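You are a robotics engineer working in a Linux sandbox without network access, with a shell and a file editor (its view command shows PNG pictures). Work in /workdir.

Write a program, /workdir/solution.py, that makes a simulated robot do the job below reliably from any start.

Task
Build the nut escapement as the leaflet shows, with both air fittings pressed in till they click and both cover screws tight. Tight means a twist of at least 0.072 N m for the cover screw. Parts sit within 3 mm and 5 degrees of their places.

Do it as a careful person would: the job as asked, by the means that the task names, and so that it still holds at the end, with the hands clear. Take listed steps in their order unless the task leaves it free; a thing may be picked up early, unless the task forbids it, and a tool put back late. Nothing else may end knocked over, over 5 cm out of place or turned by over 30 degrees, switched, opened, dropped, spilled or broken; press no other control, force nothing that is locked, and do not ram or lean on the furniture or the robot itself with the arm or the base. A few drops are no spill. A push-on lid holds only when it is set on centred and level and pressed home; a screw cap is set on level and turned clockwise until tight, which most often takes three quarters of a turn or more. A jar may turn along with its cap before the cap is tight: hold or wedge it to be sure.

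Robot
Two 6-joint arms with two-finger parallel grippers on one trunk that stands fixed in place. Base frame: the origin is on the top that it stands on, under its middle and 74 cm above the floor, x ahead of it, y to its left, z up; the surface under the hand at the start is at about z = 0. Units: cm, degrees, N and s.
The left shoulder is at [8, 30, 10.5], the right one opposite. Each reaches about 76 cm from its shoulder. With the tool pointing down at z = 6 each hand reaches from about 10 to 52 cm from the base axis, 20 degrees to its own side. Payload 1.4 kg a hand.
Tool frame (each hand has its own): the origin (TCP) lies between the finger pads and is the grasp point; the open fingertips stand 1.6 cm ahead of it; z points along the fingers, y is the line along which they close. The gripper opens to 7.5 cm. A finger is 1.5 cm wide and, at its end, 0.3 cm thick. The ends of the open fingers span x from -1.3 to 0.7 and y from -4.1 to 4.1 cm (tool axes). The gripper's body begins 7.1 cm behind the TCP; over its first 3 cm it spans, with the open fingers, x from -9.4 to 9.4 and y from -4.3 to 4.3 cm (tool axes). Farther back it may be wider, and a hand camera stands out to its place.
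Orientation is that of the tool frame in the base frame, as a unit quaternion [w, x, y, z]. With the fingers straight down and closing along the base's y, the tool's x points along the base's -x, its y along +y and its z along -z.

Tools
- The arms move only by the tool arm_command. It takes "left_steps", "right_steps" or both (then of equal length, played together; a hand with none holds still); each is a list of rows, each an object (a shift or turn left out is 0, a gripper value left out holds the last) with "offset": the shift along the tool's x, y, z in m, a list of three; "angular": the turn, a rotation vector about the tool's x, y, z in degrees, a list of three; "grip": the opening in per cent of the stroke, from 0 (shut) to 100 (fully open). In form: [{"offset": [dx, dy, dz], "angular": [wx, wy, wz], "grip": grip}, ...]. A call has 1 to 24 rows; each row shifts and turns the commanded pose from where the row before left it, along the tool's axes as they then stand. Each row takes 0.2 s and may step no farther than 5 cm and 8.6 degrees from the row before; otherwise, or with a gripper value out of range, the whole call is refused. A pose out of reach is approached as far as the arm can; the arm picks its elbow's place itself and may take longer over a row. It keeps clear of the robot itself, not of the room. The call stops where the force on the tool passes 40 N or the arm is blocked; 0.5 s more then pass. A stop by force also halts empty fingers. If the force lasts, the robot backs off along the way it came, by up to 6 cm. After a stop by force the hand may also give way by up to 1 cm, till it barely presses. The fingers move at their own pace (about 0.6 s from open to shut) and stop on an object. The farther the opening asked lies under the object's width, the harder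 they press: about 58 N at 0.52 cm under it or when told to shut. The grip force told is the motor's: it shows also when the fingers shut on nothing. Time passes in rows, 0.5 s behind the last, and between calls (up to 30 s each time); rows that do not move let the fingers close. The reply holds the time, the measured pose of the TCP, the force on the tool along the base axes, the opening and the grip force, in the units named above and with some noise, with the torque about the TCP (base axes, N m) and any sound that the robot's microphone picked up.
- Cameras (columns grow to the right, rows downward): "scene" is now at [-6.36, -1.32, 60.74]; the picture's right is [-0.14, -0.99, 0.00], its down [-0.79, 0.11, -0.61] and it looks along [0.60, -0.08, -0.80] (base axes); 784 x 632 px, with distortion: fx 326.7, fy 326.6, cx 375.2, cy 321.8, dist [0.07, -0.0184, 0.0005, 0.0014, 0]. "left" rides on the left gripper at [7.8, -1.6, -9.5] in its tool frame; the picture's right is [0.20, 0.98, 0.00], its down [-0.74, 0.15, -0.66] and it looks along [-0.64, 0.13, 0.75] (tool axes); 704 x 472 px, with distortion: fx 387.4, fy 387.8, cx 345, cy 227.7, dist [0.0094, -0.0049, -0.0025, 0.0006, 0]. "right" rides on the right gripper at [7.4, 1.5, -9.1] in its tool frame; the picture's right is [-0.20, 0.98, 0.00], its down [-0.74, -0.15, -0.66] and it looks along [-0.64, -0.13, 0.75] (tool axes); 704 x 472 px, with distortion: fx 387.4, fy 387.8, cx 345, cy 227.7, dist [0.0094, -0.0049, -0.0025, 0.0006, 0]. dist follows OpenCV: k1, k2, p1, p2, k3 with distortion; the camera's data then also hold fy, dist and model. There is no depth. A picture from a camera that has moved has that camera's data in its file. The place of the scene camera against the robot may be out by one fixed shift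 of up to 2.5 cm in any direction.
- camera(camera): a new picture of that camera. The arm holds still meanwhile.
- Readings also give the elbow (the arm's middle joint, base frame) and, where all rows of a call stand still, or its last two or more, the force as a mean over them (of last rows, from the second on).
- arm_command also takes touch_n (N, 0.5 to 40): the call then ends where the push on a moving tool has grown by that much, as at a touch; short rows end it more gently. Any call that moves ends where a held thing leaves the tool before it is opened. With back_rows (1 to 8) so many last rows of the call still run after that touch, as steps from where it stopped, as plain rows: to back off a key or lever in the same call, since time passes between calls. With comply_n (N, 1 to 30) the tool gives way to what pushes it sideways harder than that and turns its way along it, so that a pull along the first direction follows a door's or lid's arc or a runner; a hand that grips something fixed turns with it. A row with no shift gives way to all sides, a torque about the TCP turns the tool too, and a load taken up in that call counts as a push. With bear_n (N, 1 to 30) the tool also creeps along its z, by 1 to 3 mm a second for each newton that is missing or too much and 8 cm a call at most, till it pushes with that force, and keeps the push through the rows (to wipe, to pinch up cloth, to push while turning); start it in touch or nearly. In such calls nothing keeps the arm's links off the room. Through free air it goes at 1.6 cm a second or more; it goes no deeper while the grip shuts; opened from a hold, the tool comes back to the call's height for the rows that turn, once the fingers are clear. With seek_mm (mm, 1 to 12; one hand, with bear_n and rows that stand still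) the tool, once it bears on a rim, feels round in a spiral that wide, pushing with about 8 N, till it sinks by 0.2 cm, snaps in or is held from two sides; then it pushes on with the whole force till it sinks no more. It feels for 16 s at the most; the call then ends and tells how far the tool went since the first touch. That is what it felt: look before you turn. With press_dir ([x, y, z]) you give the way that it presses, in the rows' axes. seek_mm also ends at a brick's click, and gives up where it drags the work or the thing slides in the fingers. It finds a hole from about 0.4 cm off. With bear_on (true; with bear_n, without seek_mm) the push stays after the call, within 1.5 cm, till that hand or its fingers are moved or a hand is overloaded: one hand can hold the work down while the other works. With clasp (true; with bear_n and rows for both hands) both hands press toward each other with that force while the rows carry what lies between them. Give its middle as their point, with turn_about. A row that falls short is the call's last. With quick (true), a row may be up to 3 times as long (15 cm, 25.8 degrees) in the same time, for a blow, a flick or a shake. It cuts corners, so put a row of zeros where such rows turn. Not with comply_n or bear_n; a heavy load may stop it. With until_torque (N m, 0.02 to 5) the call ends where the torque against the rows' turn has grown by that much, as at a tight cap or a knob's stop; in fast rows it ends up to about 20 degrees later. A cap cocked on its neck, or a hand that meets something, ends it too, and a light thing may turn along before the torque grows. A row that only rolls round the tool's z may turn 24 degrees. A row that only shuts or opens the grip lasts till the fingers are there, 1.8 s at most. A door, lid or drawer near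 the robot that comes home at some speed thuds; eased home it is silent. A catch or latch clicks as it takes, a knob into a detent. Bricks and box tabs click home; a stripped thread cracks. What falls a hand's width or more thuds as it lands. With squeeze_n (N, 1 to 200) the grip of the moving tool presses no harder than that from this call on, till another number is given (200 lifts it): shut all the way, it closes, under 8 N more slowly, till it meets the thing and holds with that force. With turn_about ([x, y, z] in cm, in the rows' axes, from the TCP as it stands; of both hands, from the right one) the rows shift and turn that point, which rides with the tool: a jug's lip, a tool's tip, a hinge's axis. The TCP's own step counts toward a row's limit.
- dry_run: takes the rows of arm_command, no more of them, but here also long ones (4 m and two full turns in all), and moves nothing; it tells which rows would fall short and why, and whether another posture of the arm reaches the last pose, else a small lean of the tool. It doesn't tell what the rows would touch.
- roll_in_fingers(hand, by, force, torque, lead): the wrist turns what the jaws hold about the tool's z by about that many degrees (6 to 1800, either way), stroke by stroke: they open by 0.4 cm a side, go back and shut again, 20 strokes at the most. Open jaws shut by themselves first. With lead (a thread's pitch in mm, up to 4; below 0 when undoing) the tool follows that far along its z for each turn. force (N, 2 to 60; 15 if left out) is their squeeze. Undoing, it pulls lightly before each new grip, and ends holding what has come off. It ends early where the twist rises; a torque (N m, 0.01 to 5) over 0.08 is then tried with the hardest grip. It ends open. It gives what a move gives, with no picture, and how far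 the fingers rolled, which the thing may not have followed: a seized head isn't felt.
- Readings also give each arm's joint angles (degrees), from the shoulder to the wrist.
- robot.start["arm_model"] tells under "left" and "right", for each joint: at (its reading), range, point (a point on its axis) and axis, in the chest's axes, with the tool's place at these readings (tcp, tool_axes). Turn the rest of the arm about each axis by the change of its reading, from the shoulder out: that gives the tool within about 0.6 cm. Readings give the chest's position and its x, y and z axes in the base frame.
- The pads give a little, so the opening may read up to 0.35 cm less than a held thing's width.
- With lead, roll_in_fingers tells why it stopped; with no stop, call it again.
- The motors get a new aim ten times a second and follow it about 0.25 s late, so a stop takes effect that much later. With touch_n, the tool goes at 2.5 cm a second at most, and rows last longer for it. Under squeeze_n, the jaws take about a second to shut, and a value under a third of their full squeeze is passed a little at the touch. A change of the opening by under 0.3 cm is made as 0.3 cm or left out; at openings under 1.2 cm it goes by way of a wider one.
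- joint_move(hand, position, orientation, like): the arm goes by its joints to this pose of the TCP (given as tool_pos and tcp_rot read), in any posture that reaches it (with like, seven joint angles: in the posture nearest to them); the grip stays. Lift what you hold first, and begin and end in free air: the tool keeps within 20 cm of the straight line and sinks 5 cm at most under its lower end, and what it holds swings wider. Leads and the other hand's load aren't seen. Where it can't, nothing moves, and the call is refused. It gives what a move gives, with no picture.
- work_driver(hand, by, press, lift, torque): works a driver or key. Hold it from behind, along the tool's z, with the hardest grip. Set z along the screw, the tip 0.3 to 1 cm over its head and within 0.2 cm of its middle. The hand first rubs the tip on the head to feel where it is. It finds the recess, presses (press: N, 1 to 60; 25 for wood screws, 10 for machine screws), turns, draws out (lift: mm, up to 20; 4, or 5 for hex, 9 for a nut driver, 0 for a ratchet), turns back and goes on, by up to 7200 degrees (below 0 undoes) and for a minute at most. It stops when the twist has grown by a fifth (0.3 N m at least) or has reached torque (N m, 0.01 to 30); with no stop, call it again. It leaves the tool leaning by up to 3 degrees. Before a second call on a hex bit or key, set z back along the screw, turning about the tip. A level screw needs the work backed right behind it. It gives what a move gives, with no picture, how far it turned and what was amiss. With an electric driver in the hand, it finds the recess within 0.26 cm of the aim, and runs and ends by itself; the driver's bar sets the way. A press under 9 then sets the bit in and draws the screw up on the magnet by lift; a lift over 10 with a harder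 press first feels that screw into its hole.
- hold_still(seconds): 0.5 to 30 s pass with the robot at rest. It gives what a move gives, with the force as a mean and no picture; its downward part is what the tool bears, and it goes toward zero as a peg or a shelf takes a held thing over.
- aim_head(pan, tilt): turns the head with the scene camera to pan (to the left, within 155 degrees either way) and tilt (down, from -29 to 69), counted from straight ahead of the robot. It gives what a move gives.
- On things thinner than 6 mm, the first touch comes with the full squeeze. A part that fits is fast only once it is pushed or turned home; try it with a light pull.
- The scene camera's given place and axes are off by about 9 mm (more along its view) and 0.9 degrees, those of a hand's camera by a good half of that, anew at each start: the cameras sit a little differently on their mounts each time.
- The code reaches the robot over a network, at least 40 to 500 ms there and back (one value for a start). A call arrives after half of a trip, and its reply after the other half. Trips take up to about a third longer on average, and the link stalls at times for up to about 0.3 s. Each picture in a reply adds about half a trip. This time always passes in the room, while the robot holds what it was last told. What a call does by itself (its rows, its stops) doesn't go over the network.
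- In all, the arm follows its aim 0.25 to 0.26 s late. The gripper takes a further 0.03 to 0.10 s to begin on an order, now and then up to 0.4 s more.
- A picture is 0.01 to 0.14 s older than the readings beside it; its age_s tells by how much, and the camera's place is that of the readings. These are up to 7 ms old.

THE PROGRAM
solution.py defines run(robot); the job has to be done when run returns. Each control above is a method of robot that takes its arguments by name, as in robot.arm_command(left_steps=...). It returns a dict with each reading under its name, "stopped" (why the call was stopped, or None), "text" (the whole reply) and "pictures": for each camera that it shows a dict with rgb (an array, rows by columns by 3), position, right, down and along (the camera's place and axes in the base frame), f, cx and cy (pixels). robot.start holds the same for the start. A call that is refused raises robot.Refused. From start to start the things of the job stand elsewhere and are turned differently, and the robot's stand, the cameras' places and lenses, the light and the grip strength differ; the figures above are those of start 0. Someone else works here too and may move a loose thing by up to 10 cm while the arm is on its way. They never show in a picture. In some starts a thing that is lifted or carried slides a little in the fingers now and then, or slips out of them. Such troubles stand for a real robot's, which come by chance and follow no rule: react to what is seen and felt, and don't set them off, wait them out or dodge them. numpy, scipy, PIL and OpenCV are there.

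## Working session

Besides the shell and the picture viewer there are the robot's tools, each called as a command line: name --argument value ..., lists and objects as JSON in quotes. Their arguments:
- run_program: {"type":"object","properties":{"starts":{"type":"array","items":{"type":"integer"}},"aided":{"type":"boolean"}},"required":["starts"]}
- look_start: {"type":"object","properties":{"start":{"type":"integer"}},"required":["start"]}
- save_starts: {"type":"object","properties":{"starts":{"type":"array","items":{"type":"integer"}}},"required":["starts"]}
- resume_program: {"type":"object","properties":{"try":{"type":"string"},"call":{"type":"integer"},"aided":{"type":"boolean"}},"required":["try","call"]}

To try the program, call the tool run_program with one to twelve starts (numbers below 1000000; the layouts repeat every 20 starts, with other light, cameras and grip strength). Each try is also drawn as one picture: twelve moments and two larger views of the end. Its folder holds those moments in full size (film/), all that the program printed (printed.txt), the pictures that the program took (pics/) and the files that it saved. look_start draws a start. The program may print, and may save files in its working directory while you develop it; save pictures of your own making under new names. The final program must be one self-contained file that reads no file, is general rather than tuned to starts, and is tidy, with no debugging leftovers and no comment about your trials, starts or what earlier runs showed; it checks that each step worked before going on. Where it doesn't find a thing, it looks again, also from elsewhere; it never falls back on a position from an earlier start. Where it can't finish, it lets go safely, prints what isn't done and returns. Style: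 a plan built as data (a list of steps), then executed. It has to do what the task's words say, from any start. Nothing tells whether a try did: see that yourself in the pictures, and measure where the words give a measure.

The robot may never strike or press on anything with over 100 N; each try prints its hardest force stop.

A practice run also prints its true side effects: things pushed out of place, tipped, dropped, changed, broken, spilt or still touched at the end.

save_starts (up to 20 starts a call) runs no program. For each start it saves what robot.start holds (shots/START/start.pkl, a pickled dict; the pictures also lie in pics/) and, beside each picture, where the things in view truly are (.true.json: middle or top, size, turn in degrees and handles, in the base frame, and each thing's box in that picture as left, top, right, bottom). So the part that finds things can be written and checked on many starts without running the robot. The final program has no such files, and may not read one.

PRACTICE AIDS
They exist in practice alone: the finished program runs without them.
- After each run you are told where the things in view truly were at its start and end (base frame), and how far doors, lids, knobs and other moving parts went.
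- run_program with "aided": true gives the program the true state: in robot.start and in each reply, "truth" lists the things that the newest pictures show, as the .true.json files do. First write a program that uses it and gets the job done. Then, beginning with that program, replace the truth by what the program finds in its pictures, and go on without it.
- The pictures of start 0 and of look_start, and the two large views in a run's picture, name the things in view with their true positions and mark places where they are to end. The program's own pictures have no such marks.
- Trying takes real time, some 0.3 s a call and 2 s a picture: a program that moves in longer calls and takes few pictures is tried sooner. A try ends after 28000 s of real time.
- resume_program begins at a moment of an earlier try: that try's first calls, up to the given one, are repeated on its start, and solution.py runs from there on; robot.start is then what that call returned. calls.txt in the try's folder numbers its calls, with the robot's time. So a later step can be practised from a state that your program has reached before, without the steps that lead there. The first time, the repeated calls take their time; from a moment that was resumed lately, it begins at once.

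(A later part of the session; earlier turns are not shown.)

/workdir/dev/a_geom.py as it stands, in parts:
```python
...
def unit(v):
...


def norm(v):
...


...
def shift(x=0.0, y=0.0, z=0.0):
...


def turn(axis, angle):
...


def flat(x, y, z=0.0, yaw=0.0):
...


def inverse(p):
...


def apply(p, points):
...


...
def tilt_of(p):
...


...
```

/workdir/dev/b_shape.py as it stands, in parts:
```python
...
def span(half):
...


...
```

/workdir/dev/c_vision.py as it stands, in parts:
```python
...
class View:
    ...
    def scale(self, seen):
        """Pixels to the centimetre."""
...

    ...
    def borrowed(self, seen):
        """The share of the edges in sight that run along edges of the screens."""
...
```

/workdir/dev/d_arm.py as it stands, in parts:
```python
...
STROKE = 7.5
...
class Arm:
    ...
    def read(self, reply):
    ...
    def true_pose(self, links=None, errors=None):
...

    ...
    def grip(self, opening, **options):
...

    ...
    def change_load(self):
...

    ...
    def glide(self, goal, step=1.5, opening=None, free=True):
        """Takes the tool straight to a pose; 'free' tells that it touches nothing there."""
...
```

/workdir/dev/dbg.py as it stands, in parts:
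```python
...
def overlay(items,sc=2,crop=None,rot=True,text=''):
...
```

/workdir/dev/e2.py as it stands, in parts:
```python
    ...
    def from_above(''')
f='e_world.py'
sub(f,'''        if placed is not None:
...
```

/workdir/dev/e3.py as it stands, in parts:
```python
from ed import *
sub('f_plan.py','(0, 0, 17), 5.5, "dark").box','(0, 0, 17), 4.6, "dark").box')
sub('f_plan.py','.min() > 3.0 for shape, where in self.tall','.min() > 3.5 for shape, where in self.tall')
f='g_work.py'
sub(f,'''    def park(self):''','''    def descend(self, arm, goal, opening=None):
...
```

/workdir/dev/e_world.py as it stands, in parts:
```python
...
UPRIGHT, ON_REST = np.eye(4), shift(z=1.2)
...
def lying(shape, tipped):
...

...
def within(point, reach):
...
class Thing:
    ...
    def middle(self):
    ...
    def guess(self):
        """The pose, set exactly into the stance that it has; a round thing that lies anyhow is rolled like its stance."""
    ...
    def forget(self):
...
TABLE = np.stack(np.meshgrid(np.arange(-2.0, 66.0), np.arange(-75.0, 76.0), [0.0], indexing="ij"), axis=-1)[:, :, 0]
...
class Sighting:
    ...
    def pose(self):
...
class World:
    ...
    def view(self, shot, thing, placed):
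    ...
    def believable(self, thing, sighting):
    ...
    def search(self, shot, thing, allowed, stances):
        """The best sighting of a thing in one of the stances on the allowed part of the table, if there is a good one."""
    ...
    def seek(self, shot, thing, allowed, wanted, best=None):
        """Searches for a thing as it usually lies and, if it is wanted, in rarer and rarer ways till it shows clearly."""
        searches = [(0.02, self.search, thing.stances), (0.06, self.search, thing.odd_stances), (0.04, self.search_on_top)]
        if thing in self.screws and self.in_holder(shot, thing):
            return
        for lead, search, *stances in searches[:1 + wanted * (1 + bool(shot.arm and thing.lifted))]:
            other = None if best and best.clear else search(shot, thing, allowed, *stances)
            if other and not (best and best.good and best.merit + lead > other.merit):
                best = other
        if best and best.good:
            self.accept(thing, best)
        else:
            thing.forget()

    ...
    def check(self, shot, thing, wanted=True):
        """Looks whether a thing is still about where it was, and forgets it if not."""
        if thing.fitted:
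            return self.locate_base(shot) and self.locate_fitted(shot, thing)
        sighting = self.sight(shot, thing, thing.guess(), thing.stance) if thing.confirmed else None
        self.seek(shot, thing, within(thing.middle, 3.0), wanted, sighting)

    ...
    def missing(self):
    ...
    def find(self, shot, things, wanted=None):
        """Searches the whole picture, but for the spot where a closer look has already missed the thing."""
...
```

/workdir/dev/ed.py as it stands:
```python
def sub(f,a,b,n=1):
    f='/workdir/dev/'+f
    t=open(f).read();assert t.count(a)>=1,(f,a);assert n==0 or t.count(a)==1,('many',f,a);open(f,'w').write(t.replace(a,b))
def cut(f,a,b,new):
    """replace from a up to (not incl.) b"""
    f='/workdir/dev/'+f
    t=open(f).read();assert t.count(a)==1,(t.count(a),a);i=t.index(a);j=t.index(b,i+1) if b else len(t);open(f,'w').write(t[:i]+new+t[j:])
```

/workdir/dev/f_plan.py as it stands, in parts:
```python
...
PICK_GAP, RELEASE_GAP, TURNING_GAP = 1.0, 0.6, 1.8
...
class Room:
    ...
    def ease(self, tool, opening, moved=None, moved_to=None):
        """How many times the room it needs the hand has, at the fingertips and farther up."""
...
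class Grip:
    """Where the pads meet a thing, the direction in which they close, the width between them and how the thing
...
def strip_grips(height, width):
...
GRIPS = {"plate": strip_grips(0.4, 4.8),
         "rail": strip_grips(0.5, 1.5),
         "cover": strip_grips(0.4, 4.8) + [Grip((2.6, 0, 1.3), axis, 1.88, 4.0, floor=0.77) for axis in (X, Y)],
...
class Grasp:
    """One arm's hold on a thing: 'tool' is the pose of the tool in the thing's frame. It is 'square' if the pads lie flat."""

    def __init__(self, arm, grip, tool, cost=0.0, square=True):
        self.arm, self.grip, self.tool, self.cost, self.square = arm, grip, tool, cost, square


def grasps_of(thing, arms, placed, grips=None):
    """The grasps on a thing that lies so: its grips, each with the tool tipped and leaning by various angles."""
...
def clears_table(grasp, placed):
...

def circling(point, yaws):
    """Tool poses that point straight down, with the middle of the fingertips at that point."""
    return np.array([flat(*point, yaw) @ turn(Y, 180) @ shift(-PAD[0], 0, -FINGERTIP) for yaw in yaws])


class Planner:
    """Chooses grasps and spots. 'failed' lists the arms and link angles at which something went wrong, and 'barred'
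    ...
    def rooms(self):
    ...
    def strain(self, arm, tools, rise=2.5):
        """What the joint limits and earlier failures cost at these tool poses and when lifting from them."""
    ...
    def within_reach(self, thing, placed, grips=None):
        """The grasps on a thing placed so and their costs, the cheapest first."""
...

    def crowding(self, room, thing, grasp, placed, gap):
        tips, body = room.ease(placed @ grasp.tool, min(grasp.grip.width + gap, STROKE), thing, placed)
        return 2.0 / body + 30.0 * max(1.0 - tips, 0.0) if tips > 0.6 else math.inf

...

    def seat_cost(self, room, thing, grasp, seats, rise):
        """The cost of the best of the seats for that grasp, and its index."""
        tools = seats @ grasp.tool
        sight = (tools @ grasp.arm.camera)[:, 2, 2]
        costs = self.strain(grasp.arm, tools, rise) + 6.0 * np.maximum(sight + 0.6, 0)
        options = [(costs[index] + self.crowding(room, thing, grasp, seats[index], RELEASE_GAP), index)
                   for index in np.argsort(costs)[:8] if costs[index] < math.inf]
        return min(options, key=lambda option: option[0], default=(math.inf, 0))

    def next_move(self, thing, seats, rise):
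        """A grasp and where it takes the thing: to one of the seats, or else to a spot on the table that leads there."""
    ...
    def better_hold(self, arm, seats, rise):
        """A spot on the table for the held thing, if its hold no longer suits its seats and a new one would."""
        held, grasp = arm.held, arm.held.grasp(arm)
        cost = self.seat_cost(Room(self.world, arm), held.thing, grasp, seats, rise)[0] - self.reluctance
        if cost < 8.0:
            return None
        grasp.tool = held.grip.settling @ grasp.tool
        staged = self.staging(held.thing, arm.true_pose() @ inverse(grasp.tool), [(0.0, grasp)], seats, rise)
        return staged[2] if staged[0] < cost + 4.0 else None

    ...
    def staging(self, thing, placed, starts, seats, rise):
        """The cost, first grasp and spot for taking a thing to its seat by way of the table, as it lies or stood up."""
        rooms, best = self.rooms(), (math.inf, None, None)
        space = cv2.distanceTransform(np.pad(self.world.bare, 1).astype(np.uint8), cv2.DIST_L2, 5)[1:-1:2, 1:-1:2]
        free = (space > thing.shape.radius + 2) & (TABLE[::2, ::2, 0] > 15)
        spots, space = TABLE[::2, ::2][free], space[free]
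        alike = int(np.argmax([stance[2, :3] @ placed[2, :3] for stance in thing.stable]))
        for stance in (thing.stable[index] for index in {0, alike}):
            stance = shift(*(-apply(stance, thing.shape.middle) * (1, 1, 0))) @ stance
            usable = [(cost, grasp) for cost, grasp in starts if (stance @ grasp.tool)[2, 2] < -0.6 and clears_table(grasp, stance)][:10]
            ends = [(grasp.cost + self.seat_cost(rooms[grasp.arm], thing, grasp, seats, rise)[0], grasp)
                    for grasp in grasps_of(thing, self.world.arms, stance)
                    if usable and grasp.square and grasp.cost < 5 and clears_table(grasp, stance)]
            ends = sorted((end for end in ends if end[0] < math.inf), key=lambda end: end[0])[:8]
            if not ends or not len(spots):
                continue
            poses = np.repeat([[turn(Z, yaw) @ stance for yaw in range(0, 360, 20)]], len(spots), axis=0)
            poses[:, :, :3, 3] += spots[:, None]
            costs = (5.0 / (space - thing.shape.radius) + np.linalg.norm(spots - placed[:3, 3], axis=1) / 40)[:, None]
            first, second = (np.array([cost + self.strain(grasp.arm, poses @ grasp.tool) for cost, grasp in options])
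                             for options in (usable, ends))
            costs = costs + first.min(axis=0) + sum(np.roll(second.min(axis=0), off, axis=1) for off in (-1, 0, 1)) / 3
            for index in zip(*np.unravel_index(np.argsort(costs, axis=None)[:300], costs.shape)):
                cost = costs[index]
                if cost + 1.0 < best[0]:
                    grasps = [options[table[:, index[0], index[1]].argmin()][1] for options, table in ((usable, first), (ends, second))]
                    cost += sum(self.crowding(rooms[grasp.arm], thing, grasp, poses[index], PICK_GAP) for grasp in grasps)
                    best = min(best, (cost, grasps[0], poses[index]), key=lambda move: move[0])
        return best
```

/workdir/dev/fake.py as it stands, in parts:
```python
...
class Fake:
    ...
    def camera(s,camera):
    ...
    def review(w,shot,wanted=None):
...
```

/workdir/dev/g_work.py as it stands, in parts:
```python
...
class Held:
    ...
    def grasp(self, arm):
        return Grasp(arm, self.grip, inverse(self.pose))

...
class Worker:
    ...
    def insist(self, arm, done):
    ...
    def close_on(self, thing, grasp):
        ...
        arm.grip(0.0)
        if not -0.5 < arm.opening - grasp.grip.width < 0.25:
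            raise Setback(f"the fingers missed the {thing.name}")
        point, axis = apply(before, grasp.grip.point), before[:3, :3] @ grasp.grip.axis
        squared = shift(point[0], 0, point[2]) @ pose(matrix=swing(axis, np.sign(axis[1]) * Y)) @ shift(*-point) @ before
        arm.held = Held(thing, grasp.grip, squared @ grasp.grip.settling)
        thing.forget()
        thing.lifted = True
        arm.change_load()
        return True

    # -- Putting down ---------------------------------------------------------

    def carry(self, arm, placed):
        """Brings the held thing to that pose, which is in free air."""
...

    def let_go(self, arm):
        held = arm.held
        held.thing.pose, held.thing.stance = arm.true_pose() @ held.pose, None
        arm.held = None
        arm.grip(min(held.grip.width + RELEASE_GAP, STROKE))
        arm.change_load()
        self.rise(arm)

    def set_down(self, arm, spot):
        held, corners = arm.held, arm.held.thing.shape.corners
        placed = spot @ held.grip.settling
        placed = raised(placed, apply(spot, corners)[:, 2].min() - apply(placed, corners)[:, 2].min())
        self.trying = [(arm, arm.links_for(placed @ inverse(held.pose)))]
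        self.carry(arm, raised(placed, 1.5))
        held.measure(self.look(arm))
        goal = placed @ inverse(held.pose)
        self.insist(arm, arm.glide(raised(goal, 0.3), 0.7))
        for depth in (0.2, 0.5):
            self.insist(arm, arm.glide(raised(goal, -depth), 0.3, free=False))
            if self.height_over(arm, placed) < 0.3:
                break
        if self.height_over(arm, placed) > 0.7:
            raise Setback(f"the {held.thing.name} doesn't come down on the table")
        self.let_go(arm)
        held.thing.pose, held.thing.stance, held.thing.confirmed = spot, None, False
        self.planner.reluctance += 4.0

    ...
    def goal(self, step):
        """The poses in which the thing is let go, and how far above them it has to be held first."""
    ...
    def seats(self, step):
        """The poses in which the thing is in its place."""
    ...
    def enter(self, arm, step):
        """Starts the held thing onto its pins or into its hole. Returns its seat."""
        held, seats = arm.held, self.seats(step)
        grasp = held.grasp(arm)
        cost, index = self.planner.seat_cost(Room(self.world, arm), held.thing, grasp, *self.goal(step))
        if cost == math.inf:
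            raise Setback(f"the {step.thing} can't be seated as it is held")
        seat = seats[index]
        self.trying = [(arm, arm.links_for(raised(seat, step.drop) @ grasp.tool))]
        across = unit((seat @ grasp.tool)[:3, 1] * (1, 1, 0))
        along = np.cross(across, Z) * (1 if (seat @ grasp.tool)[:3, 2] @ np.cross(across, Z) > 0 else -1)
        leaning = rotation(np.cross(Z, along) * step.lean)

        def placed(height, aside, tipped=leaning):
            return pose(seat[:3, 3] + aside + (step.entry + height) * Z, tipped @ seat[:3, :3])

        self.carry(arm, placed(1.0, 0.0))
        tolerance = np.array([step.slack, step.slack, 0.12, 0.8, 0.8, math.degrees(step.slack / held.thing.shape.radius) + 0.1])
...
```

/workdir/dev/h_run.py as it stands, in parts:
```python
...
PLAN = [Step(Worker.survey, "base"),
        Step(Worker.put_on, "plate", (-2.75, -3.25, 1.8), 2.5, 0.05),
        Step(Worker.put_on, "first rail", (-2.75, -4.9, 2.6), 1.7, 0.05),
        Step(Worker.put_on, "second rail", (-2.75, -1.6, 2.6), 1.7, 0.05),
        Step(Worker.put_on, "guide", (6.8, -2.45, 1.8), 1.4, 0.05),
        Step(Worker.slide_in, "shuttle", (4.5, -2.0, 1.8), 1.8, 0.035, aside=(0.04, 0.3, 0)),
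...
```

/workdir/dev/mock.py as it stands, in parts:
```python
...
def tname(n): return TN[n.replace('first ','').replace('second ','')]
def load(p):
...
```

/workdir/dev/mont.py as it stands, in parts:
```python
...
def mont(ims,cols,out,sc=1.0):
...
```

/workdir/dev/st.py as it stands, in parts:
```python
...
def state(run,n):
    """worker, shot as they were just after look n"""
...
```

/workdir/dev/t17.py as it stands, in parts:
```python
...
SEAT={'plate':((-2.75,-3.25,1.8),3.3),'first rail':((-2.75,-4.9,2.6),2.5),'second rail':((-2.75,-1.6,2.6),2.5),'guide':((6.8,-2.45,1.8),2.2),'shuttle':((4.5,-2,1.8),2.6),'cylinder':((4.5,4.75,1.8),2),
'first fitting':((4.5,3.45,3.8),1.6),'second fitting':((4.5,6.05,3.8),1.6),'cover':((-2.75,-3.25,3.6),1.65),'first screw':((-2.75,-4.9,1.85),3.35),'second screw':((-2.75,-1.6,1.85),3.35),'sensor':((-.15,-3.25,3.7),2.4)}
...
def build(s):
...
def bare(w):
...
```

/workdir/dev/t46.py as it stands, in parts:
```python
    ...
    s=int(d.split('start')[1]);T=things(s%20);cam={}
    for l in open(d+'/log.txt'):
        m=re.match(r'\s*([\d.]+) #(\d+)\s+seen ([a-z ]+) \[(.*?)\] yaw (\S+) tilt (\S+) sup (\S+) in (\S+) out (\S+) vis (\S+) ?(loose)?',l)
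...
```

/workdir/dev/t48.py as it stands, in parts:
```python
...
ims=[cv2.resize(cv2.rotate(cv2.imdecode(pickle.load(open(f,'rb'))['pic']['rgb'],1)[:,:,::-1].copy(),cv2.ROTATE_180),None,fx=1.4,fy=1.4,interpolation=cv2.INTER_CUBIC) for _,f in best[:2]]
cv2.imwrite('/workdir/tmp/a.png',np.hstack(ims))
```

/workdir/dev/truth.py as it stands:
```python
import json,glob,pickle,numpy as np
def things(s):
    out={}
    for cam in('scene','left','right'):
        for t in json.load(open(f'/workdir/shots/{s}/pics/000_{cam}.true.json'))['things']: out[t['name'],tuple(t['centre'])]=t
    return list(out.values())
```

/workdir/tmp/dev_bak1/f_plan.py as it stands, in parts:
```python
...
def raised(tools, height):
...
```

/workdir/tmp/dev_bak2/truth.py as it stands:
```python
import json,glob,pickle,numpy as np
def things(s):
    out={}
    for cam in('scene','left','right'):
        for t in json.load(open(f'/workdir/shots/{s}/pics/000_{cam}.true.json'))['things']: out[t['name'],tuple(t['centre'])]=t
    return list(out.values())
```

```bash
cd /workdir/dev; cat > /tmp/e1.py <<'EOF'
import sys; sys.path.insert(0,'/workdir/dev')
from ed import *
f='f_plan.py'
sub(f,'''    """One arm's hold on a thing: 'tool' is the pose of the tool in the thing's frame. It is 'square' if the pads lie flat."""''',
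'''    """One arm's hold on a thing: 'tool' is the pose of the tool in the thing's frame, and 'holding' the same once the
    thing has settled in the fingers. It is 'square' if the pads lie flat."""''')
sub(f,'''= arm, grip, tool, cost, square
''','''= arm, grip, tool, cost, square
        self.holding = inverse(grip.settling) @ tool
''')
sub(f,'''        tools = seats @ grasp.tool
''','''        tools = seats @ grasp.holding
''')
sub(f,'''        options = [(costs[index] + self.crowding(room, thing, grasp, seats[index], RELEASE_GAP), index)
''','''        options = [(costs[index] + self.crowding(room, thing, grasp, seats[index] @ inverse(grasp.grip.settling), RELEASE_GAP, seats[index]), index)
''')
sub(f,'''        grasp.tool = held.grip.settling @ grasp.tool
''','')
cut(f,'''    def crowding(''','''    def seat_cost''','''    def crowding(self, room, thing, grasp, placed, gap, settled=False):
        tool = placed @ (grasp.holding if settled else grasp.tool)
        tips, body = room.ease(tool, min(grasp.grip.width + gap, STROKE), thing, placed)
        return 2.0 / body + 30.0 * max(1.0 - tips, 0.0) if tips > 0.6 else math.inf

    def pick_crowding(self, room, thing, grasp, placed):
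        roomy = self.crowding(room, thing, grasp, placed, PICK_GAP)
        return roomy if roomy < 2.0 else min(roomy, 2.0 + self.crowding(room, thing, grasp, placed, RELEASE_GAP))

''')
sub(f,'''seats[index] @ inverse(grasp.grip.settling), RELEASE_GAP, seats[index])''','''seats[index], RELEASE_GAP, True)''')
f='g_work.py'
sub(f,'''Grasp(arm, self.grip, inverse(self.pose))''','''Grasp(arm, self.grip, self.grip.settling @ inverse(self.pose))''')
sub(f,'''raised(seat, step.drop) @ grasp.tool''','''raised(seat, step.drop) @ grasp.holding''')
sub(f,'''(seat @ grasp.tool)''','''(seat @ grasp.holding)''',0)
EOF
python3 /tmp/e1.py; (python3 t17.py 0 10 > /tmp/a.txt &  python3 t17.py 10 20 > /tmp/b.txt; wait; cat /tmp/a.txt /tmp/b.txt | grep -oE "^[0-9]+|fit:[^ ]*|[a-z]*:FAIL[^]]*" | tr '\n' ' '); (python3 fake.py 0 0 1 2 3 4 5 6 7 8 9 > /tmp/a.txt 2>&1 & python3 fake.py 0 10 11 12 13 14 15 16 17 18 19 >/tmp/b.txt 2>&1; wait; cat /tmp/a.txt /tmp/b.txt | grep -v built | tr '\n' ';' | cut -c1-2500)
```

```text
0 fit:R0>L40 fit:R40 1 fit:R40 2 fit:R30>R40 fit:L10>L40 3 fit:R10>L40 fit:R10>R40 4 fit:R10>L40 fit:R0>R30 5 fit:R10>R40 fit:R20>R40 6 fit:R20>L40 fit:R0>L40 7 fit:R10>R40 fit:R10>R40 8 fit:R10>L40 fit:R0>L40 9 fit:R0>L40 fit:R0>L40 10 fit:R0>L40 fit:L40 11 fit:R0>L40 fit:L40 12 fit:R20>L40 fit:R10>R40 13 fit:L40 fit:R20>L40 14 fit:R20>L40 fit:R10>L40 15 fit:R10>L40 fit:R0>L40 16 fit:R10>L40 fit:R10>L40 17 fit:R0>R40 fit:R10>L40 18 fit:R10>L40 fit:R30 19 fit:R30>R40 fit:L40 0 t 1059 calls 522 cpu 12;1 t 1033 calls 514 cpu 14;2 t 1094 calls 542 cpu 14;3 t 1088 calls 541 cpu 14;4 t 1172 calls 568 cpu 14;5 t 1062 calls 533 cpu 13;6 t 1097 calls 545 cpu 14;7 t 1066 calls 535 cpu 14;8 t 1149 calls 556 cpu 14;9 t 1141 calls 551 cpu 14;10 t 1119 calls 541 cpu 14;11 t 1107 calls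 533 cpu 13;12 t 1098 calls 539 cpu 13;13 t 1123 calls 539 cpu 12;14 t 1157 calls 555 cpu 15;15 t 1134 calls 550 cpu 14;16 t 1121 calls 549 cpu 15;17 t 1102 calls 545 cpu 14;18 t 1088 calls 533 cpu 11;19 t 1073 calls 531 cpu 13;
```

```bash
cd /workdir/dev; (python3 fake.py 0.01 0 1 2 3 4 5 > /tmp/a.txt 2>&1 & python3 fake.py 0.01 10 11 12 13 14 16 >/tmp/b.txt 2>&1; wait; cat /tmp/a.txt /tmp/b.txt | grep -v -E "built|slipped" | tr '\n' ';' | cut -c1-1500)
cat > t50.py <<'EOF'
from st import *
import sys
run=sys.argv[1];name=sys.argv[2].replace('1','first ').replace('2','second ');ims=[]
for n in map(int,sys.argv[3].split(',')):
    k,sh=state(run,n);w=k.world;th=w.things[name];t0=time.time()
    th.lifted=th.lifted or 'L' in sys.argv[4];acc=[]
    if 'F' in sys.argv[4]: th.forget()
    oa=w.accept
    w.accept=lambda t,s:(acc.append((t,s)),oa(t,s))
    if sh.arm: w.review(sh,th)
    else: w.find(sh,w.missing(),th)
    s=[s for t,s in acc if t is th]
    txt='%d %s '%(n,sh.arm.side[0] if sh.arm else 's')
    if th.pose is None: txt+='none'
    else:
        txt+='%s tilt %.0f '%(th.middle.round(1),tilt_of(th.pose))
        if s: s=s[-1];txt+='sup %.2f in %.2f pal %.2f vis %.2f bor %.2f %s'%(s.match.support,s.inner,s.palest,s.match.in_sight,s.view.borrowed(s.match.seen),'loose'*(s.stance is None))
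        else: txt+='holder'
        if 'P' in sys.argv[4]:
            step=[p for p in PLAN if p.thing==name][0];g,spot,final=k.planner.next_move(th,*k.goal(step))
            txt+=' | '+str(g and (g.arm.side[0],g.grip.point.tolist(),g.grip.axis.round(1).tolist(),round(tilt_of(th.guess()@g.tool@turn(X,180))),final))
    print(txt,'others',[t.name.split()[-1][:4] for t,_ in acc if t is not th],'%.0fs'%(time.time()-t0),flush=True)
    if th.pose is not None: ims.append(overlay([(w.view(sh,th,th.pose),inverse(sh.camera())@th.pose)],2,200,text=str(n)))
if ims: mont(ims,min(len(ims),4),'/workdir/tmp/a.png',1)
EOF
python3 t50.py 025_start51 cylinder 44,45,46,47 LP
```

```text
0 t 1124 calls 561 cpu 14;1 t 1191 calls 595 cpu 18;2 t 1253 calls 624 cpu 18;3 t 1165 calls 580 cpu 16;4 t 1301 calls 632 cpu 18;5 t 1117 calls 570 cpu 15;10 t 1290 calls 626 cpu 17;11 t 1107 calls 533 cpu 12;12 t 1120 calls 554 cpu 13;13 t 1232 calls 607 cpu 14;14 t 1157 calls 555 cpu 14;16 t 1168 calls 571 cpu 16;
44 l [40.5  1.5  1.5] tilt 90 sup 0.83 in 0.92 pal 0.39 vis 1.00 bor 0.00  | None others ['driv', 'stan', 'hold'] 23s
45 r [40.5  1.4  1.5] tilt 90 sup 0.84 in 0.95 pal 0.66 vis 1.00 bor 0.00  | None others ['hold'] 3s
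46 r [40.5  1.4  1.5] tilt 90 sup 0.75 in 0.92 pal 0.33 vis 0.99 bor 0.00  | None others ['stan', 'hold'] 9s
47 l [40.6  1.4  1.5] tilt 90 sup 0.81 in 0.93 pal 0.53 vis 1.00 bor 0.00  | None others ['hold'] 7s
```

```bash
cd /workdir/dev; cat > t51.py <<'EOF'
from st import *
k,sh=state('025_start51',45);w=k.world;th=w.things['cylinder'];pl=k.planner;th.lifted=True
w.review(sh,th);step=PLAN[6]
seats,rise=k.goal(step);rooms=pl.rooms();placed=th.guess();print(placed.round(2),w.base.middle)
opts=pl.within_reach(th,placed);print(len(opts))
starts=[(c+pl.pick_crowding(rooms[g.arm],th,g,placed),g) for c,g in opts];starts=sorted([s for s in starts if s[0]<1e9],key=lambda s:s[0])
print(len(starts))
for c,g in starts[:8]: print('%.1f'%c,g.arm.side,g.grip.point,g.grip.axis,round(tilt_of(placed@g.tool@turn(X,180))),g.tool[2,2].round(2),clears_table(g,UPRIGHT))
for c,g in opts[:8]: print('%.1f'%c,g.arm.side,g.grip.point,g.grip.axis,round(tilt_of(placed@g.tool@turn(X,180))),np.round(rooms[g.arm].ease(placed@g.tool,g.grip.width+.6,th,placed),2))
EOF
python3 t51.py
```

```text
[[-0.    1.    0.1  41.77]
 [-0.   -0.1   1.   -0.16]
 [ 1.    0.    0.    1.49]
 [ 0.    0.    0.    1.  ]] [26.99 12.96  2.09]
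59
20
3.9 left [1.4 0.  1.6] [0. 1. 0.] 10 -0.17 False
4.1 right [1.4 0.  1.6] [0. 1. 0.] 20 0.34 False
4.1 left [1.4 0.  1.6] [0. 1. 0.] 20 -0.34 False
4.2 right [1.4 0.  1.6] [0. 1. 0.] 10 0.17 False
4.8 left [1.4 0.  1.6] [0. 1. 0.] 30 -0.5 False
5.2 right [1.4 0.  1.6] [0. 1. 0.] 30 0.5 False
6.0 left [1.4 0.  1.6] [0. 1. 0.] 40 -0.64 False
6.7 left [1.4 0.  1.6] [0. 1. 0.] 30 -0.5 False
3.7 left [1.4 0.  1.6] [0. 1. 0.] 10 [ 2.05 10.11]
3.8 right [1.4 0.  1.6] [0. 1. 0.] 20 [1.87 7.87]
3.8 left [1.4 0.  1.6] [0. 1. 0.] 20 [1.87 7.52]
4.0 right [1.4 0.  1.6] [0. 1. 0.] 10 [ 2.05 10.48]
4.3 right [1.4 0.  1.6] [0. 1. 0.] 30 [1.74 2.41]
4.4 left [1.4 0.  1.6] [0. 1. 0.] 30 [1.74 4.82]
5.2 right [1.4 0.  1.6] [0. 1. 0.] 40 [0.51 0.51]
5.2 left [1.4 0.  1.6] [0. 1. 0.] 40 [1.62 2.47]
```

View /workdir/tmp/a.png

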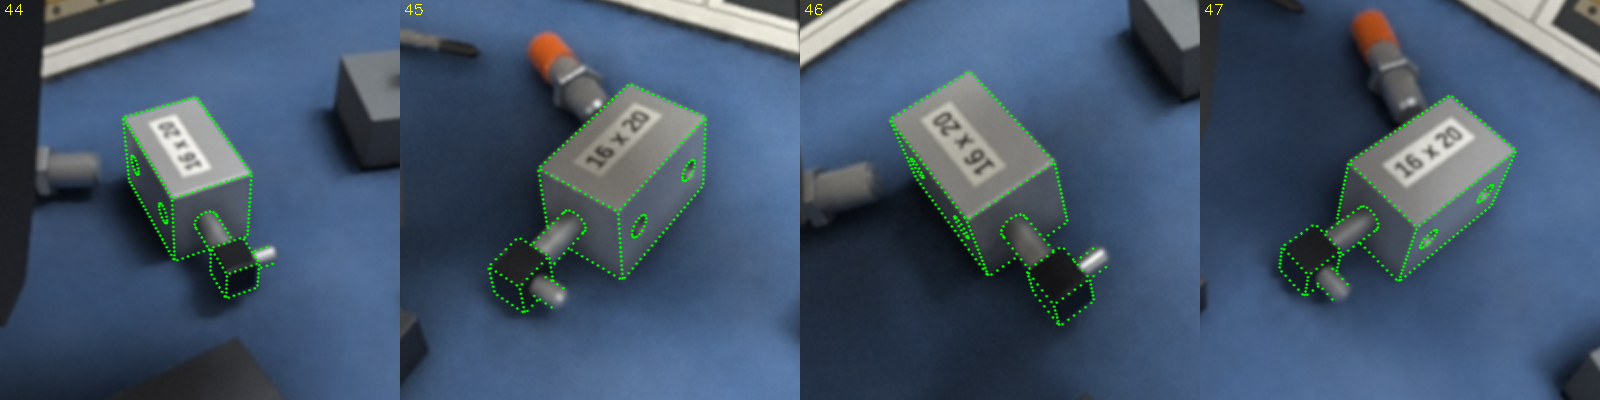

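```bash
cd /workdir/dev; cat > /tmp/e1.py <<'EOF'
import sys; sys.path.insert(0,'/workdir/dev')
from ed import *
f='f_plan.py'
sub(f,'''def circling(point, yaws):''','''def toppling(shape, placed):
    """A stance just over the table from which a thing that now lies on its side falls upright."""
    up = placed[2, :3]
    angle = math.degrees(math.atan2((shape.corners @ unit(up * (1, 1, 0))).max(), shape.middle[2])) - 15.0
    return raised(lying(shape, turn(unit(np.cross(up, Z)), angle)), 0.5)


def circling(point, yaws):''')
sub(f,'''"rail": strip_grips(0.5, 1.5),''','''"rail": strip_grips(0.5, 1.5) + [Grip((x, 0, 0.485), Z, 0.97, 2.0) for x in span(2.0)],''')
cut(f,'''        alike = int(''','',"""        alike = int(np.argmax([stance[2, :3] @ placed[2, :3] for stance in thing.stable]))
        ways = [(thing.stable[index],) * 2 for index in {0, alike}]
        ways += [(toppling(thing.shape, placed), UPRIGHT)] if alike and thing.period > 60 else []
        spot_poses = np.array([[flat(*spot, yaw) for yaw in range(0, 360, 20)] for spot in spots])
        for way in ways if len(spots) else []:
            release, rest = (shift(*(-apply(stance, thing.shape.middle) * (1, 1, 0))) @ stance for stance in way)
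            usable = [(cost, grasp) for cost, grasp in starts if (release @ grasp.tool)[2, 2] < -0.6 and clears_table(grasp, release)][:10]
            ends = [(grasp.cost + self.seat_cost(rooms[grasp.arm], thing, grasp, seats, rise)[0], grasp)
                    for grasp in grasps_of(thing, self.world.arms, rest)
                    if usable and grasp.square and grasp.cost < 5 and clears_table(grasp, rest)]
            ends = sorted((end for end in ends if end[0] < math.inf), key=lambda end: end[0])[:8]
            if not ends:
                continue
            stages = [(usable, spot_poses @ release), (ends, spot_poses @ rest)]
            first, second = tables = [np.array([cost + self.strain(grasp.arm, poses @ grasp.tool) for cost, grasp in options])
                                      for options, poses in stages]
            costs = (5.0 / (space - thing.shape.radius) + np.linalg.norm(spots - placed[:3, 3], axis=1) / 40)[:, None]
            costs = costs + first.min(axis=0) + sum(np.roll(second.min(axis=0), off, axis=1) for off in (-1, 0, 1)) / 3
            for index in zip(*np.unravel_index(np.argsort(costs, axis=None)[:300], costs.shape)):
                if costs[index] + 1.0 < best[0]:
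                    chosen = [(options[table[:, index[0], index[1]].argmin()][1], poses[index]) for (options, poses), table in zip(stages, tables)]
                    crowding = sum(self.crowding(rooms[grasp.arm], thing, grasp, where, PICK_GAP) for grasp, where in chosen)
                    best = min(best, (costs[index] + crowding, *chosen[0]), key=lambda move: move[0])
        return best
""")
f='g_work.py'
sub(f,'''    def let_go(self, arm):
''','''    def let_go(self, arm, backing=0.0):
        """Opens the fingers, draws them back along their length by so much and lifts the hand."""
''')
sub(f,'''        arm.change_load()
        self.rise(arm)

    def set_down''','''        arm.change_load()
        if backing:
            self.insist(arm, arm.glide(arm.true_pose() @ shift(z=-backing), 0.5))
        self.rise(arm)

    def set_down''')
sub(f,'''        self.let_go(arm)
        held.thing.pose, held.thing.stance, held.thing.confirmed = spot, None, False''','''        self.let_go(arm, 1.5)
        held.thing.pose, held.thing.confirmed = spot, False''')
EOF
python3 /tmp/e1.py; python3 t50.py 025_start51 cylinder 45 LP
cat > t52.py <<'EOF'
# tipped / lying things anywhere: does the planner find a way?
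from t17 import *
from h_run import PLAN
rng=np.random.default_rng(int(sys.argv[1]));res={}
for s in range(int(sys.argv[1]),20,int(sys.argv[2])):
    w=build(s);pl=Planner(w)
    for n,(p,rise) in SEAT.items():
        th=w.things[n];seats=np.array([w.base.pose@shift(*p)@turn(Z,a) for a in np.arange(0,360,th.period if th.period>60 else 15)])
        odd=[o for o in th.stable if tilt_of(o)>80]
        if odd and not n.startswith('second'):
            th.pose=None;bare(w)
            space=cv2.distanceTransform(np.pad(w.bare,1).astype(np.uint8),cv2.DIST_L2,5)[1:-1,1:-1]
            ok=TABLE[(space>th.shape.radius*.8+.5)&(TABLE[...,0]>18)&(TABLE[...,0]<46)&(abs(TABLE[...,1]-w.base.pose[1,3])<30)]
            th.stance=odd[rng.integers(len(odd))];th.pose=flat(*ok[rng.integers(len(ok))],rng.random()*360)@shift(*-apply(th.stance,th.shape.middle)[:2])@th.stance;txt=''
            for k in range(3):
                bare(w);g,dest,final=pl.next_move(th,seats,rise)
                if g is None: txt+='FAIL%s'%th.middle[:2].round();break
                txt+=g.arm.side[0].upper()+'%.0f'%tilt_of(th.pose@g.tool@turn(X,180))
                th.pose=dest
                if final: break
                if tilt_of(dest)<60: txt+='^';th.stance=UPRIGHT;th.pose=th.guess()
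                txt+='>'
            res.setdefault(n,[]).append(txt)
        th.pose=seats[0]
for n,r in res.items(): print(n,' '.join(r))
EOF
python3 t52.py 0 2 > /tmp/a.txt & python3 t52.py 1 2 >/tmp/b.txt; wait; cat /tmp/a.txt /tmp/b.txt | sort
```

```text
45 r [40.5  1.4  1.5] tilt 90 sup 0.84 in 0.95 pal 0.66 vis 1.00 bor 0.00  | ('l', [1.4, 0.0, 1.6], [0.0, 1.0, 0.0], 10, False) others ['hold'] 3s
cylinder L10^>R10 R10^>R10 R10^>L10 L10^>L20 R20^>R10 L10^>L10 R10^>R10 L10^>L10 L10^>L10 FAIL[40. -4.]
cylinder R10^>R10 R10^>R10 R10^>R10 R10^>R10 R10^>R10 L10^>L10 L10^>L10 L10^>L10 R10^>R10 R10^>R0
first fitting L40 R0>L40 R0>R40 L10>L40 L10>L40 L0>L40 R10>L40 R0>L40 L40 R0>L40
first fitting L40 R0>L40 R10>L40 L0>L40 R0>L40 L10>L40 R20>R40 L0>L40 L0>L40 L10>L40
first rail L16^>L10 L16^>L10 L16^>L10 L16^>L10 L23^>L0 L23^>L0 FAIL[43.  4.] R16^>R10 L16^>L0 R16^>R10
first rail L16^>L10 R16^>R10 L16^>L10 L16^>L10 R16^>R10 L16^>L10 L16^>L10 L16^>L0 R16^>L10 L16^>L0
first screw L0>L30 L10>R30 R30 R0>R30 R0>R30 R10>L30 R30 L20>L40 L10>R30 L30
first screw R10>R30 L30 L30 L0>L30 L0>L30 L0>L30 R10>L40 L30 L0>L30 R0>R30
guide R10^>R10 L20^>L10 R20^>R10 FAIL[24. 10.] R10^>R10 L20^>L10 L20^>L10 FAIL[ 32. -20.] R20^>R10 R20^>R0
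guide R10^>R10 R20^>R0 L20^>L10 L20^>L10 R20^>R10 L20^>L10 R20^>R0 L20^>L10 R20^>R0 L20^>L10
sensor L0>L40 L40 R0>L40 R10>R40 L10>L40 R0>L40 R30>R40 L0>L40 L10>L40 L10>L40
sensor R0>R40 L40 L0>R40 L10>L40 R0>L40 L40 L0>L40 R0>R40 L10>L40 L0>L40
shuttle R20^>R10 L20^>L10 L40^>R10 L23^>L10 L20^>L10 L23^>L10 R20^>L10 R40^>R10 FAIL[ 24. -19.] FAIL[ 44. -13.]
shuttle R30^>R10 FAIL[35. 11.] FAIL[45.  5.] R20^>R10 R32^>R10 L23^>L10 R32^>R10 L30^>L10 L20^>L10 FAIL[21. 42.]
```

```bash
cd /workdir/dev; (echo 53; python3 t50.py 025_start53 1rail 11,21,22,23,24,26 P; echo 59;python3 t50.py 025_start59 2fitting 64,66,68,70,72 P ) > /tmp/a.txt 2>&1 & (echo 42; python3 t50.py 025_start42 1fitting 58,59,62,64,66,70,76,81 LP; echo 50; python3 t50.py 025_start50 plate 27,29,31,35,39 LP) > /tmp/b.txt 2>&1; wait; cat /tmp/a.txt /tmp/b.txt | cut -c1-200
```

```text
53
11 r [25.6 19.2  2.2] tilt 5 sup 0.59 in 1.00 pal 1.00 vis 0.98 bor 0.36 loose | ('l', [0.0, 0.0, 0.5], [0.0, 1.0, 0.0], 5, True) others ['driv', 'rail', 'fitt', 'fitt'] 11s
21 r none others ['stan', 'hold', 'cyli'] 3s
22 r [38.  -3.2  4.1] tilt 56 sup 0.75 in 0.90 pal 0.90 vis 0.92 bor 0.76 loose | None others ['stan', 'hold', 'sens'] 1s
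23 l none others ['stan', 'hold', 'cyli', 'fitt'] 1s
24 r [34.8 -3.2  2.7] tilt 115 sup 0.90 in 0.76 pal 0.76 vis 0.96 bor 0.59 loose | ('r', [-2.0, 0.0, 0.485], [0.0, 0.0, 1.0], 25, False) others ['stan', 'hold', 'cyli'] 1s
26 r [52.9  1.6  1.7] tilt 0 sup 0.73 in 1.00 pal 1.00 vis 0.85 bor 0.04  | None others ['guid', 'stan', 'hold', 'cyli', 'sens', 'fitt', 'fitt', 'rail'] 7s
59
64 l none others [] 1s
66 l [ 52.2 -23.6   0.6] tilt 88 sup 0.68 in 0.80 pal 0.02 vis 0.79 bor 0.04  | None others [] 3s
68 l [ 52.1 -20.5   0.8] tilt 88 sup 0.65 in 0.83 pal 0.02 vis 0.91 bor 0.07  | None others [] 3s
70 r [28.2 -6.3  4.2] tilt 89 sup 0.80 in 0.99 pal 0.99 vis 0.33 bor 0.07 loose | ('r', [0.0, 0.0, 1.35], [0.0, 0.0, 1.0], 10, False) others ['driv'] 5s
72 l [60.7 19.8  0.7] tilt 88 sup 0.62 in 0.82 pal 0.04 vis 0.42 bor 0.00  | ('l', [0.35, 0.0, 1.35], [0.0, 0.0, 1.0], 40, False) others ['driv', 'hold'] 4s
42
58 r none others ['driv'] 6s
59 r [39.1 -5.8  5.3] tilt 93 sup 0.90 in 0.86 pal 0.62 vis 0.72 bor 0.06 loose | ('l', [0.0, 0.0, 1.6], [1.0, 0.0, 0.0], 20, False) others ['driv', 'hold'] 8s
62 r [39.3 -5.9  5.1] tilt 87 sup 0.92 in 0.89 pal 0.76 vis 0.96 bor 0.13 loose | ('l', [0.0, 0.0, 1.6], [1.0, 0.0, 0.0], 20, False) others ['driv', 'cove'] 7s
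64 r [39.2 -5.8  5.2] tilt 89 sup 0.92 in 0.90 pal 0.75 vis 0.85 bor 0.11 loose | ('l', [0.0, 0.0, 1.6], [1.0, 0.0, 0.0], 20, False) others ['driv', 'sens'] 3s
66 r [38.6 -6.1  5.1] tilt 90 sup 0.91 in 0.85 pal 0.62 vis 0.40 bor 0.06 loose | ('r', [0.0, 0.0, 1.35], [0.0, 0.0, 1.0], 10, False) others ['driv'] 6s
70 l [39.2 -5.8  5.2] tilt 89 sup 0.84 in 0.90 pal 0.77 vis 0.91 bor 0.07 loose | ('l', [0.0, 0.0, 1.6], [1.0, 0.0, 0.0], 20, False) others ['driv', 'stan', 'hold'] 4s
76 r [39.2 -5.7  5.2] tilt 88 sup 0.92 in 0.85 pal 0.55 vis 0.78 bor 0.09 loose | ('r', [0.0, 0.0, 1.6], [1.0, 0.0, 0.0], 1, False) others ['driv', 'cove'] 5s
81 r [39.1 -5.7  5.2] tilt 86 sup 0.93 in 0.93 pal 0.83 vis 0.77 bor 0.02 loose | ('l', [0.0, 0.0, 1.9], [1.0, 0.0, 0.0], 40, True) others ['driv', 'cove'] 4s
50
27 l [26.4  4.6  2.3] tilt 0 sup 0.96 in 0.92 pal 0.92 vis 0.86 bor 0.06 loose | ('l', [0.0, 0.0, 0.4], [0.0, 1.0, 0.0], 10, True) others ['guid', 'shut'] 2s
29 l [26.5  4.6  2.1] tilt 0 sup 0.95 in 0.87 pal 0.87 vis 0.73 bor 0.05 loose | ('r', [-2.0, 0.0, 0.4], [0.0, 1.0, 0.0], 10, True) others ['guid', 'driv', 'fitt'] 2s
31 l [26.5  4.8  2. ] tilt 1 sup 0.96 in 0.82 pal 0.82 vis 0.84 bor 0.03 loose | None others ['driv'] 2s
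35 l [26.3  4.5  2. ] tilt 0 sup 0.95 in 0.86 pal 0.86 vis 0.92 bor 0.07 loose | None others ['guid', 'rail', 'rest', 'fitt', 'driv'] 2s
39 l [26.4  4.6  2.2] tilt 1 sup 0.96 in 0.91 pal 0.91 vis 0.88 bor 0.08 loose | ('l', [0.0, 0.0, 0.4], [0.0, 1.0, 0.0], 10, True) others ['guid', 'shut'] 0s
```

```bash
cd /workdir/dev; cat > /tmp/e1.py <<'EOF'
import sys; sys.path.insert(0,'/workdir/dev')
from ed import *
f='e_world.py'
sub(f,'''        self.seek(shot, thing, within(thing.middle, 3.0), wanted, sighting)''','''        self.seek(shot, thing, within(thing.middle, 3.0), wanted, sighting if sighting and self.believable(thing, sighting) else None)''')
sub(f,'''not (best and best.good and best.merit''','''not (best and best.merit''')
sub(f,'''        if best and best.good:
''','''        if best:
''')
EOF
python3 /tmp/e1.py; cat > t53.py <<'EOF'
# replay the looks up to the plate step with the new world; list sightings with truth
from st import *
from truth import things
from mock import tname
import sys,re
out=[]
for run in sys.argv[1].split(','):
    d=glob.glob(f'/workdir/runs/025_start{run}')[0];T=things(int(run)%20);L=open(d+'/log.txt').read()
    ns=sorted({int(m) for m in re.findall(r'#(\d+)   seen',L)});last=int(re.search(r'#(\d+) (CLOSE_ON|SETBACK)',L).group(1))
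    for n in [n for n in ns if n<=last]:
        k,sh=state('025_start'+run,n);w=k.world;oa=w.accept;acc=[]
        w.accept=lambda t,s:(acc.append((t,s)),oa(t,s))
        if sh.arm: w.review(sh,None)
        else: w.find(sh,w.missing())
        for t,s in acc:
            c=apply(s.pose,t.shape.middle);e=min([norm((c-x['centre'])[:2]) for x in T if x['name']==tname(t.name)] or [-1])
            out.append((run,n,bool(sh.arm),t.name.split()[-1],e,s.view.scale(s.match.seen),s.match.support,s.inner,s.outer,s.palest,s.match.in_sight,s.view.borrowed(s.match.seen),s.stance is None,c))
        if not sh.arm: print(run,'scene missing',[t.name for t in w.missing()])
pickle.dump(out,open(f'/workdir/tmp/s53_{sys.argv[1][:2]}.pkl','wb'))
EOF
python3 t53.py 40,42,44,47,50,51 > /tmp/a.txt 2>&1 & python3 t53.py 52,53,55,56,57,59 > /tmp/b.txt 2>&1; wait; cat /tmp/a.txt /tmp/b.txt | cut -c1-150
python3 - <<'EOF'
import pickle,numpy as np
np.set_printoptions(suppress=True,precision=2,linewidth=200)
o=sum([pickle.load(open(f'/workdir/tmp/s53_{k}.pkl','rb')) for k in(40,52)],[])
print(len(o))
for r in o:
    if r[4]>2.5: print('FALSE',r[:4],np.array(r[4:12]),r[12],r[13].round())
for nm in('fitting','sensor','cylinder','cover'):
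  for arm in(False,True):
    a=np.array([(r[5],r[9]) for r in o if r[3]==nm and r[2]==arm and 0<=r[4]<2.5 and r[5]<11])
    if len(a): print(nm,arm,len(a),np.sort(a[:,1])[:8])
EOF
```

```text
Traceback (most recent call last):
  File "/workdir/dev/t53.py", line 14, in <module>
    else: w.find(sh,w.missing())
          ~~~~~~^^^^^^^^^^^^^^^^
  File "/workdir/dev/e_world.py", line 355, in find
    self.seek(shot, thing, lambda spot, margin: self.on_table(spot, margin) and not missed(spot, -margin), thing is wanted)
    ~~~~~~~~~^^^^^^^^^^^^^^^^^^^^^^^^^^^^^^^^^^^^^^^^^^^^^^^^^^^^^^^^^^^^^^^^^^^^^^^^^^^^^^^^^^^^^^^^^^^^^^^^^^^^^^^^^^^^^^
  File "/workdir/dev/e_world.py", line 292, in seek
    other = None if best and best.clear else search(shot, thing, allowed, *stances)
                                             ~~~~~~^^^^^^^^^^^^^^^^^^^^^^^^^^^^^^^^
  File "/workdir/dev/e_world.py", line 261, in search
    for guess in search.candidates(thing.shape, stance, period, allowed, 4):
                 ~~~~~~~~~~~~~~~~~^^^^^^^^^^^^^^^^^^^^^^^^^^^^^^^^^^^^^^^^^
  File "/workdir/dev/c_vision.py", line 307, in candidates
    if not allowed(spot, 0.13 * distance) or (coloured > 0.5).sum() < min(0.25 * (shape.radius * scale) ** 2, 250):
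           ~~~~~~~^^^^^^^^^^^^^^^^^^^^^^^
  File "/workdir/dev/e_world.py", line 355, in <lambda>
    self.seek(shot, thing, lambda spot, margin: self.on_table(spot, margin) and not missed(spot, -margin), thing is wanted)
                                                ~~~~~~~~~~~~~^^^^^^^^^^^^^^
  File "/workdir/dev/e_world.py", line 221, in on_table
    return 3 - margin < spot[0] < 68 + margin and ys.min() + 3 - margin < spot[1] < ys.max() - 3 + margin
                                                  ~~~~~~^^
ValueError: zero-size array to reduction operation minimum which has no identity
Traceback (most recent call last):
  File "/workdir/dev/t53.py", line 14, in <module>
    else: w.find(sh,w.missing())
          ~~~~~~^^^^^^^^^^^^^^^^
  File "/workdir/dev/e_world.py", line 355, in find
    self.seek(shot, thing, lambda spot, margin: self.on_table(spot, margin) and not missed(spot, -margin), thing is wanted)
    ~~~~~~~~~^^^^^^^^^^^^^^^^^^^^^^^^^^^^^^^^^^^^^^^^^^^^^^^^^^^^^^^^^^^^^^^^^^^^^^^^^^^^^^^^^^^^^^^^^^^^^^^^^^^^^^^^^^^^^^
  File "/workdir/dev/e_world.py", line 292, in seek
    other = None if best and best.clear else search(shot, thing, allowed, *stances)
                                             ~~~~~~^^^^^^^^^^^^^^^^^^^^^^^^^^^^^^^^
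  File "/workdir/dev/e_world.py", line 261, in search
    for guess in search.candidates(thing.shape, stance, period, allowed, 4):
                 ~~~~~~~~~~~~~~~~~^^^^^^^^^^^^^^^^^^^^^^^^^^^^^^^^^^^^^^^^^
  File "/workdir/dev/c_vision.py", line 307, in candidates
    if not allowed(spot, 0.13 * distance) or (coloured > 0.5).sum() < min(0.25 * (shape.radius * scale) ** 2, 250):
           ~~~~~~~^^^^^^^^^^^^^^^^^^^^^^^
  File "/workdir/dev/e_world.py", line 355, in <lambda>
    self.seek(shot, thing, lambda spot, margin: self.on_table(spot, margin) and not missed(spot, -margin), thing is wanted)
                                                ~~~~~~~~~~~~~^^^^^^^^^^^^^^
  File "/workdir/dev/e_world.py", line 221, in on_table
    return 3 - margin < spot[0] < 68 + margin and ys.min() + 3 - margin < spot[1] < ys.max() - 3 + margin
                                                  ~~~~~~^^
ValueError: zero-size array to reduction operation minimum which has no identityTraceback (most recent call last):
  File "<stdin>", line 3, in <module>
FileNotFoundError: [Errno 2] No such file or directory: '/workdir/tmp/s53_40.pkl'
```

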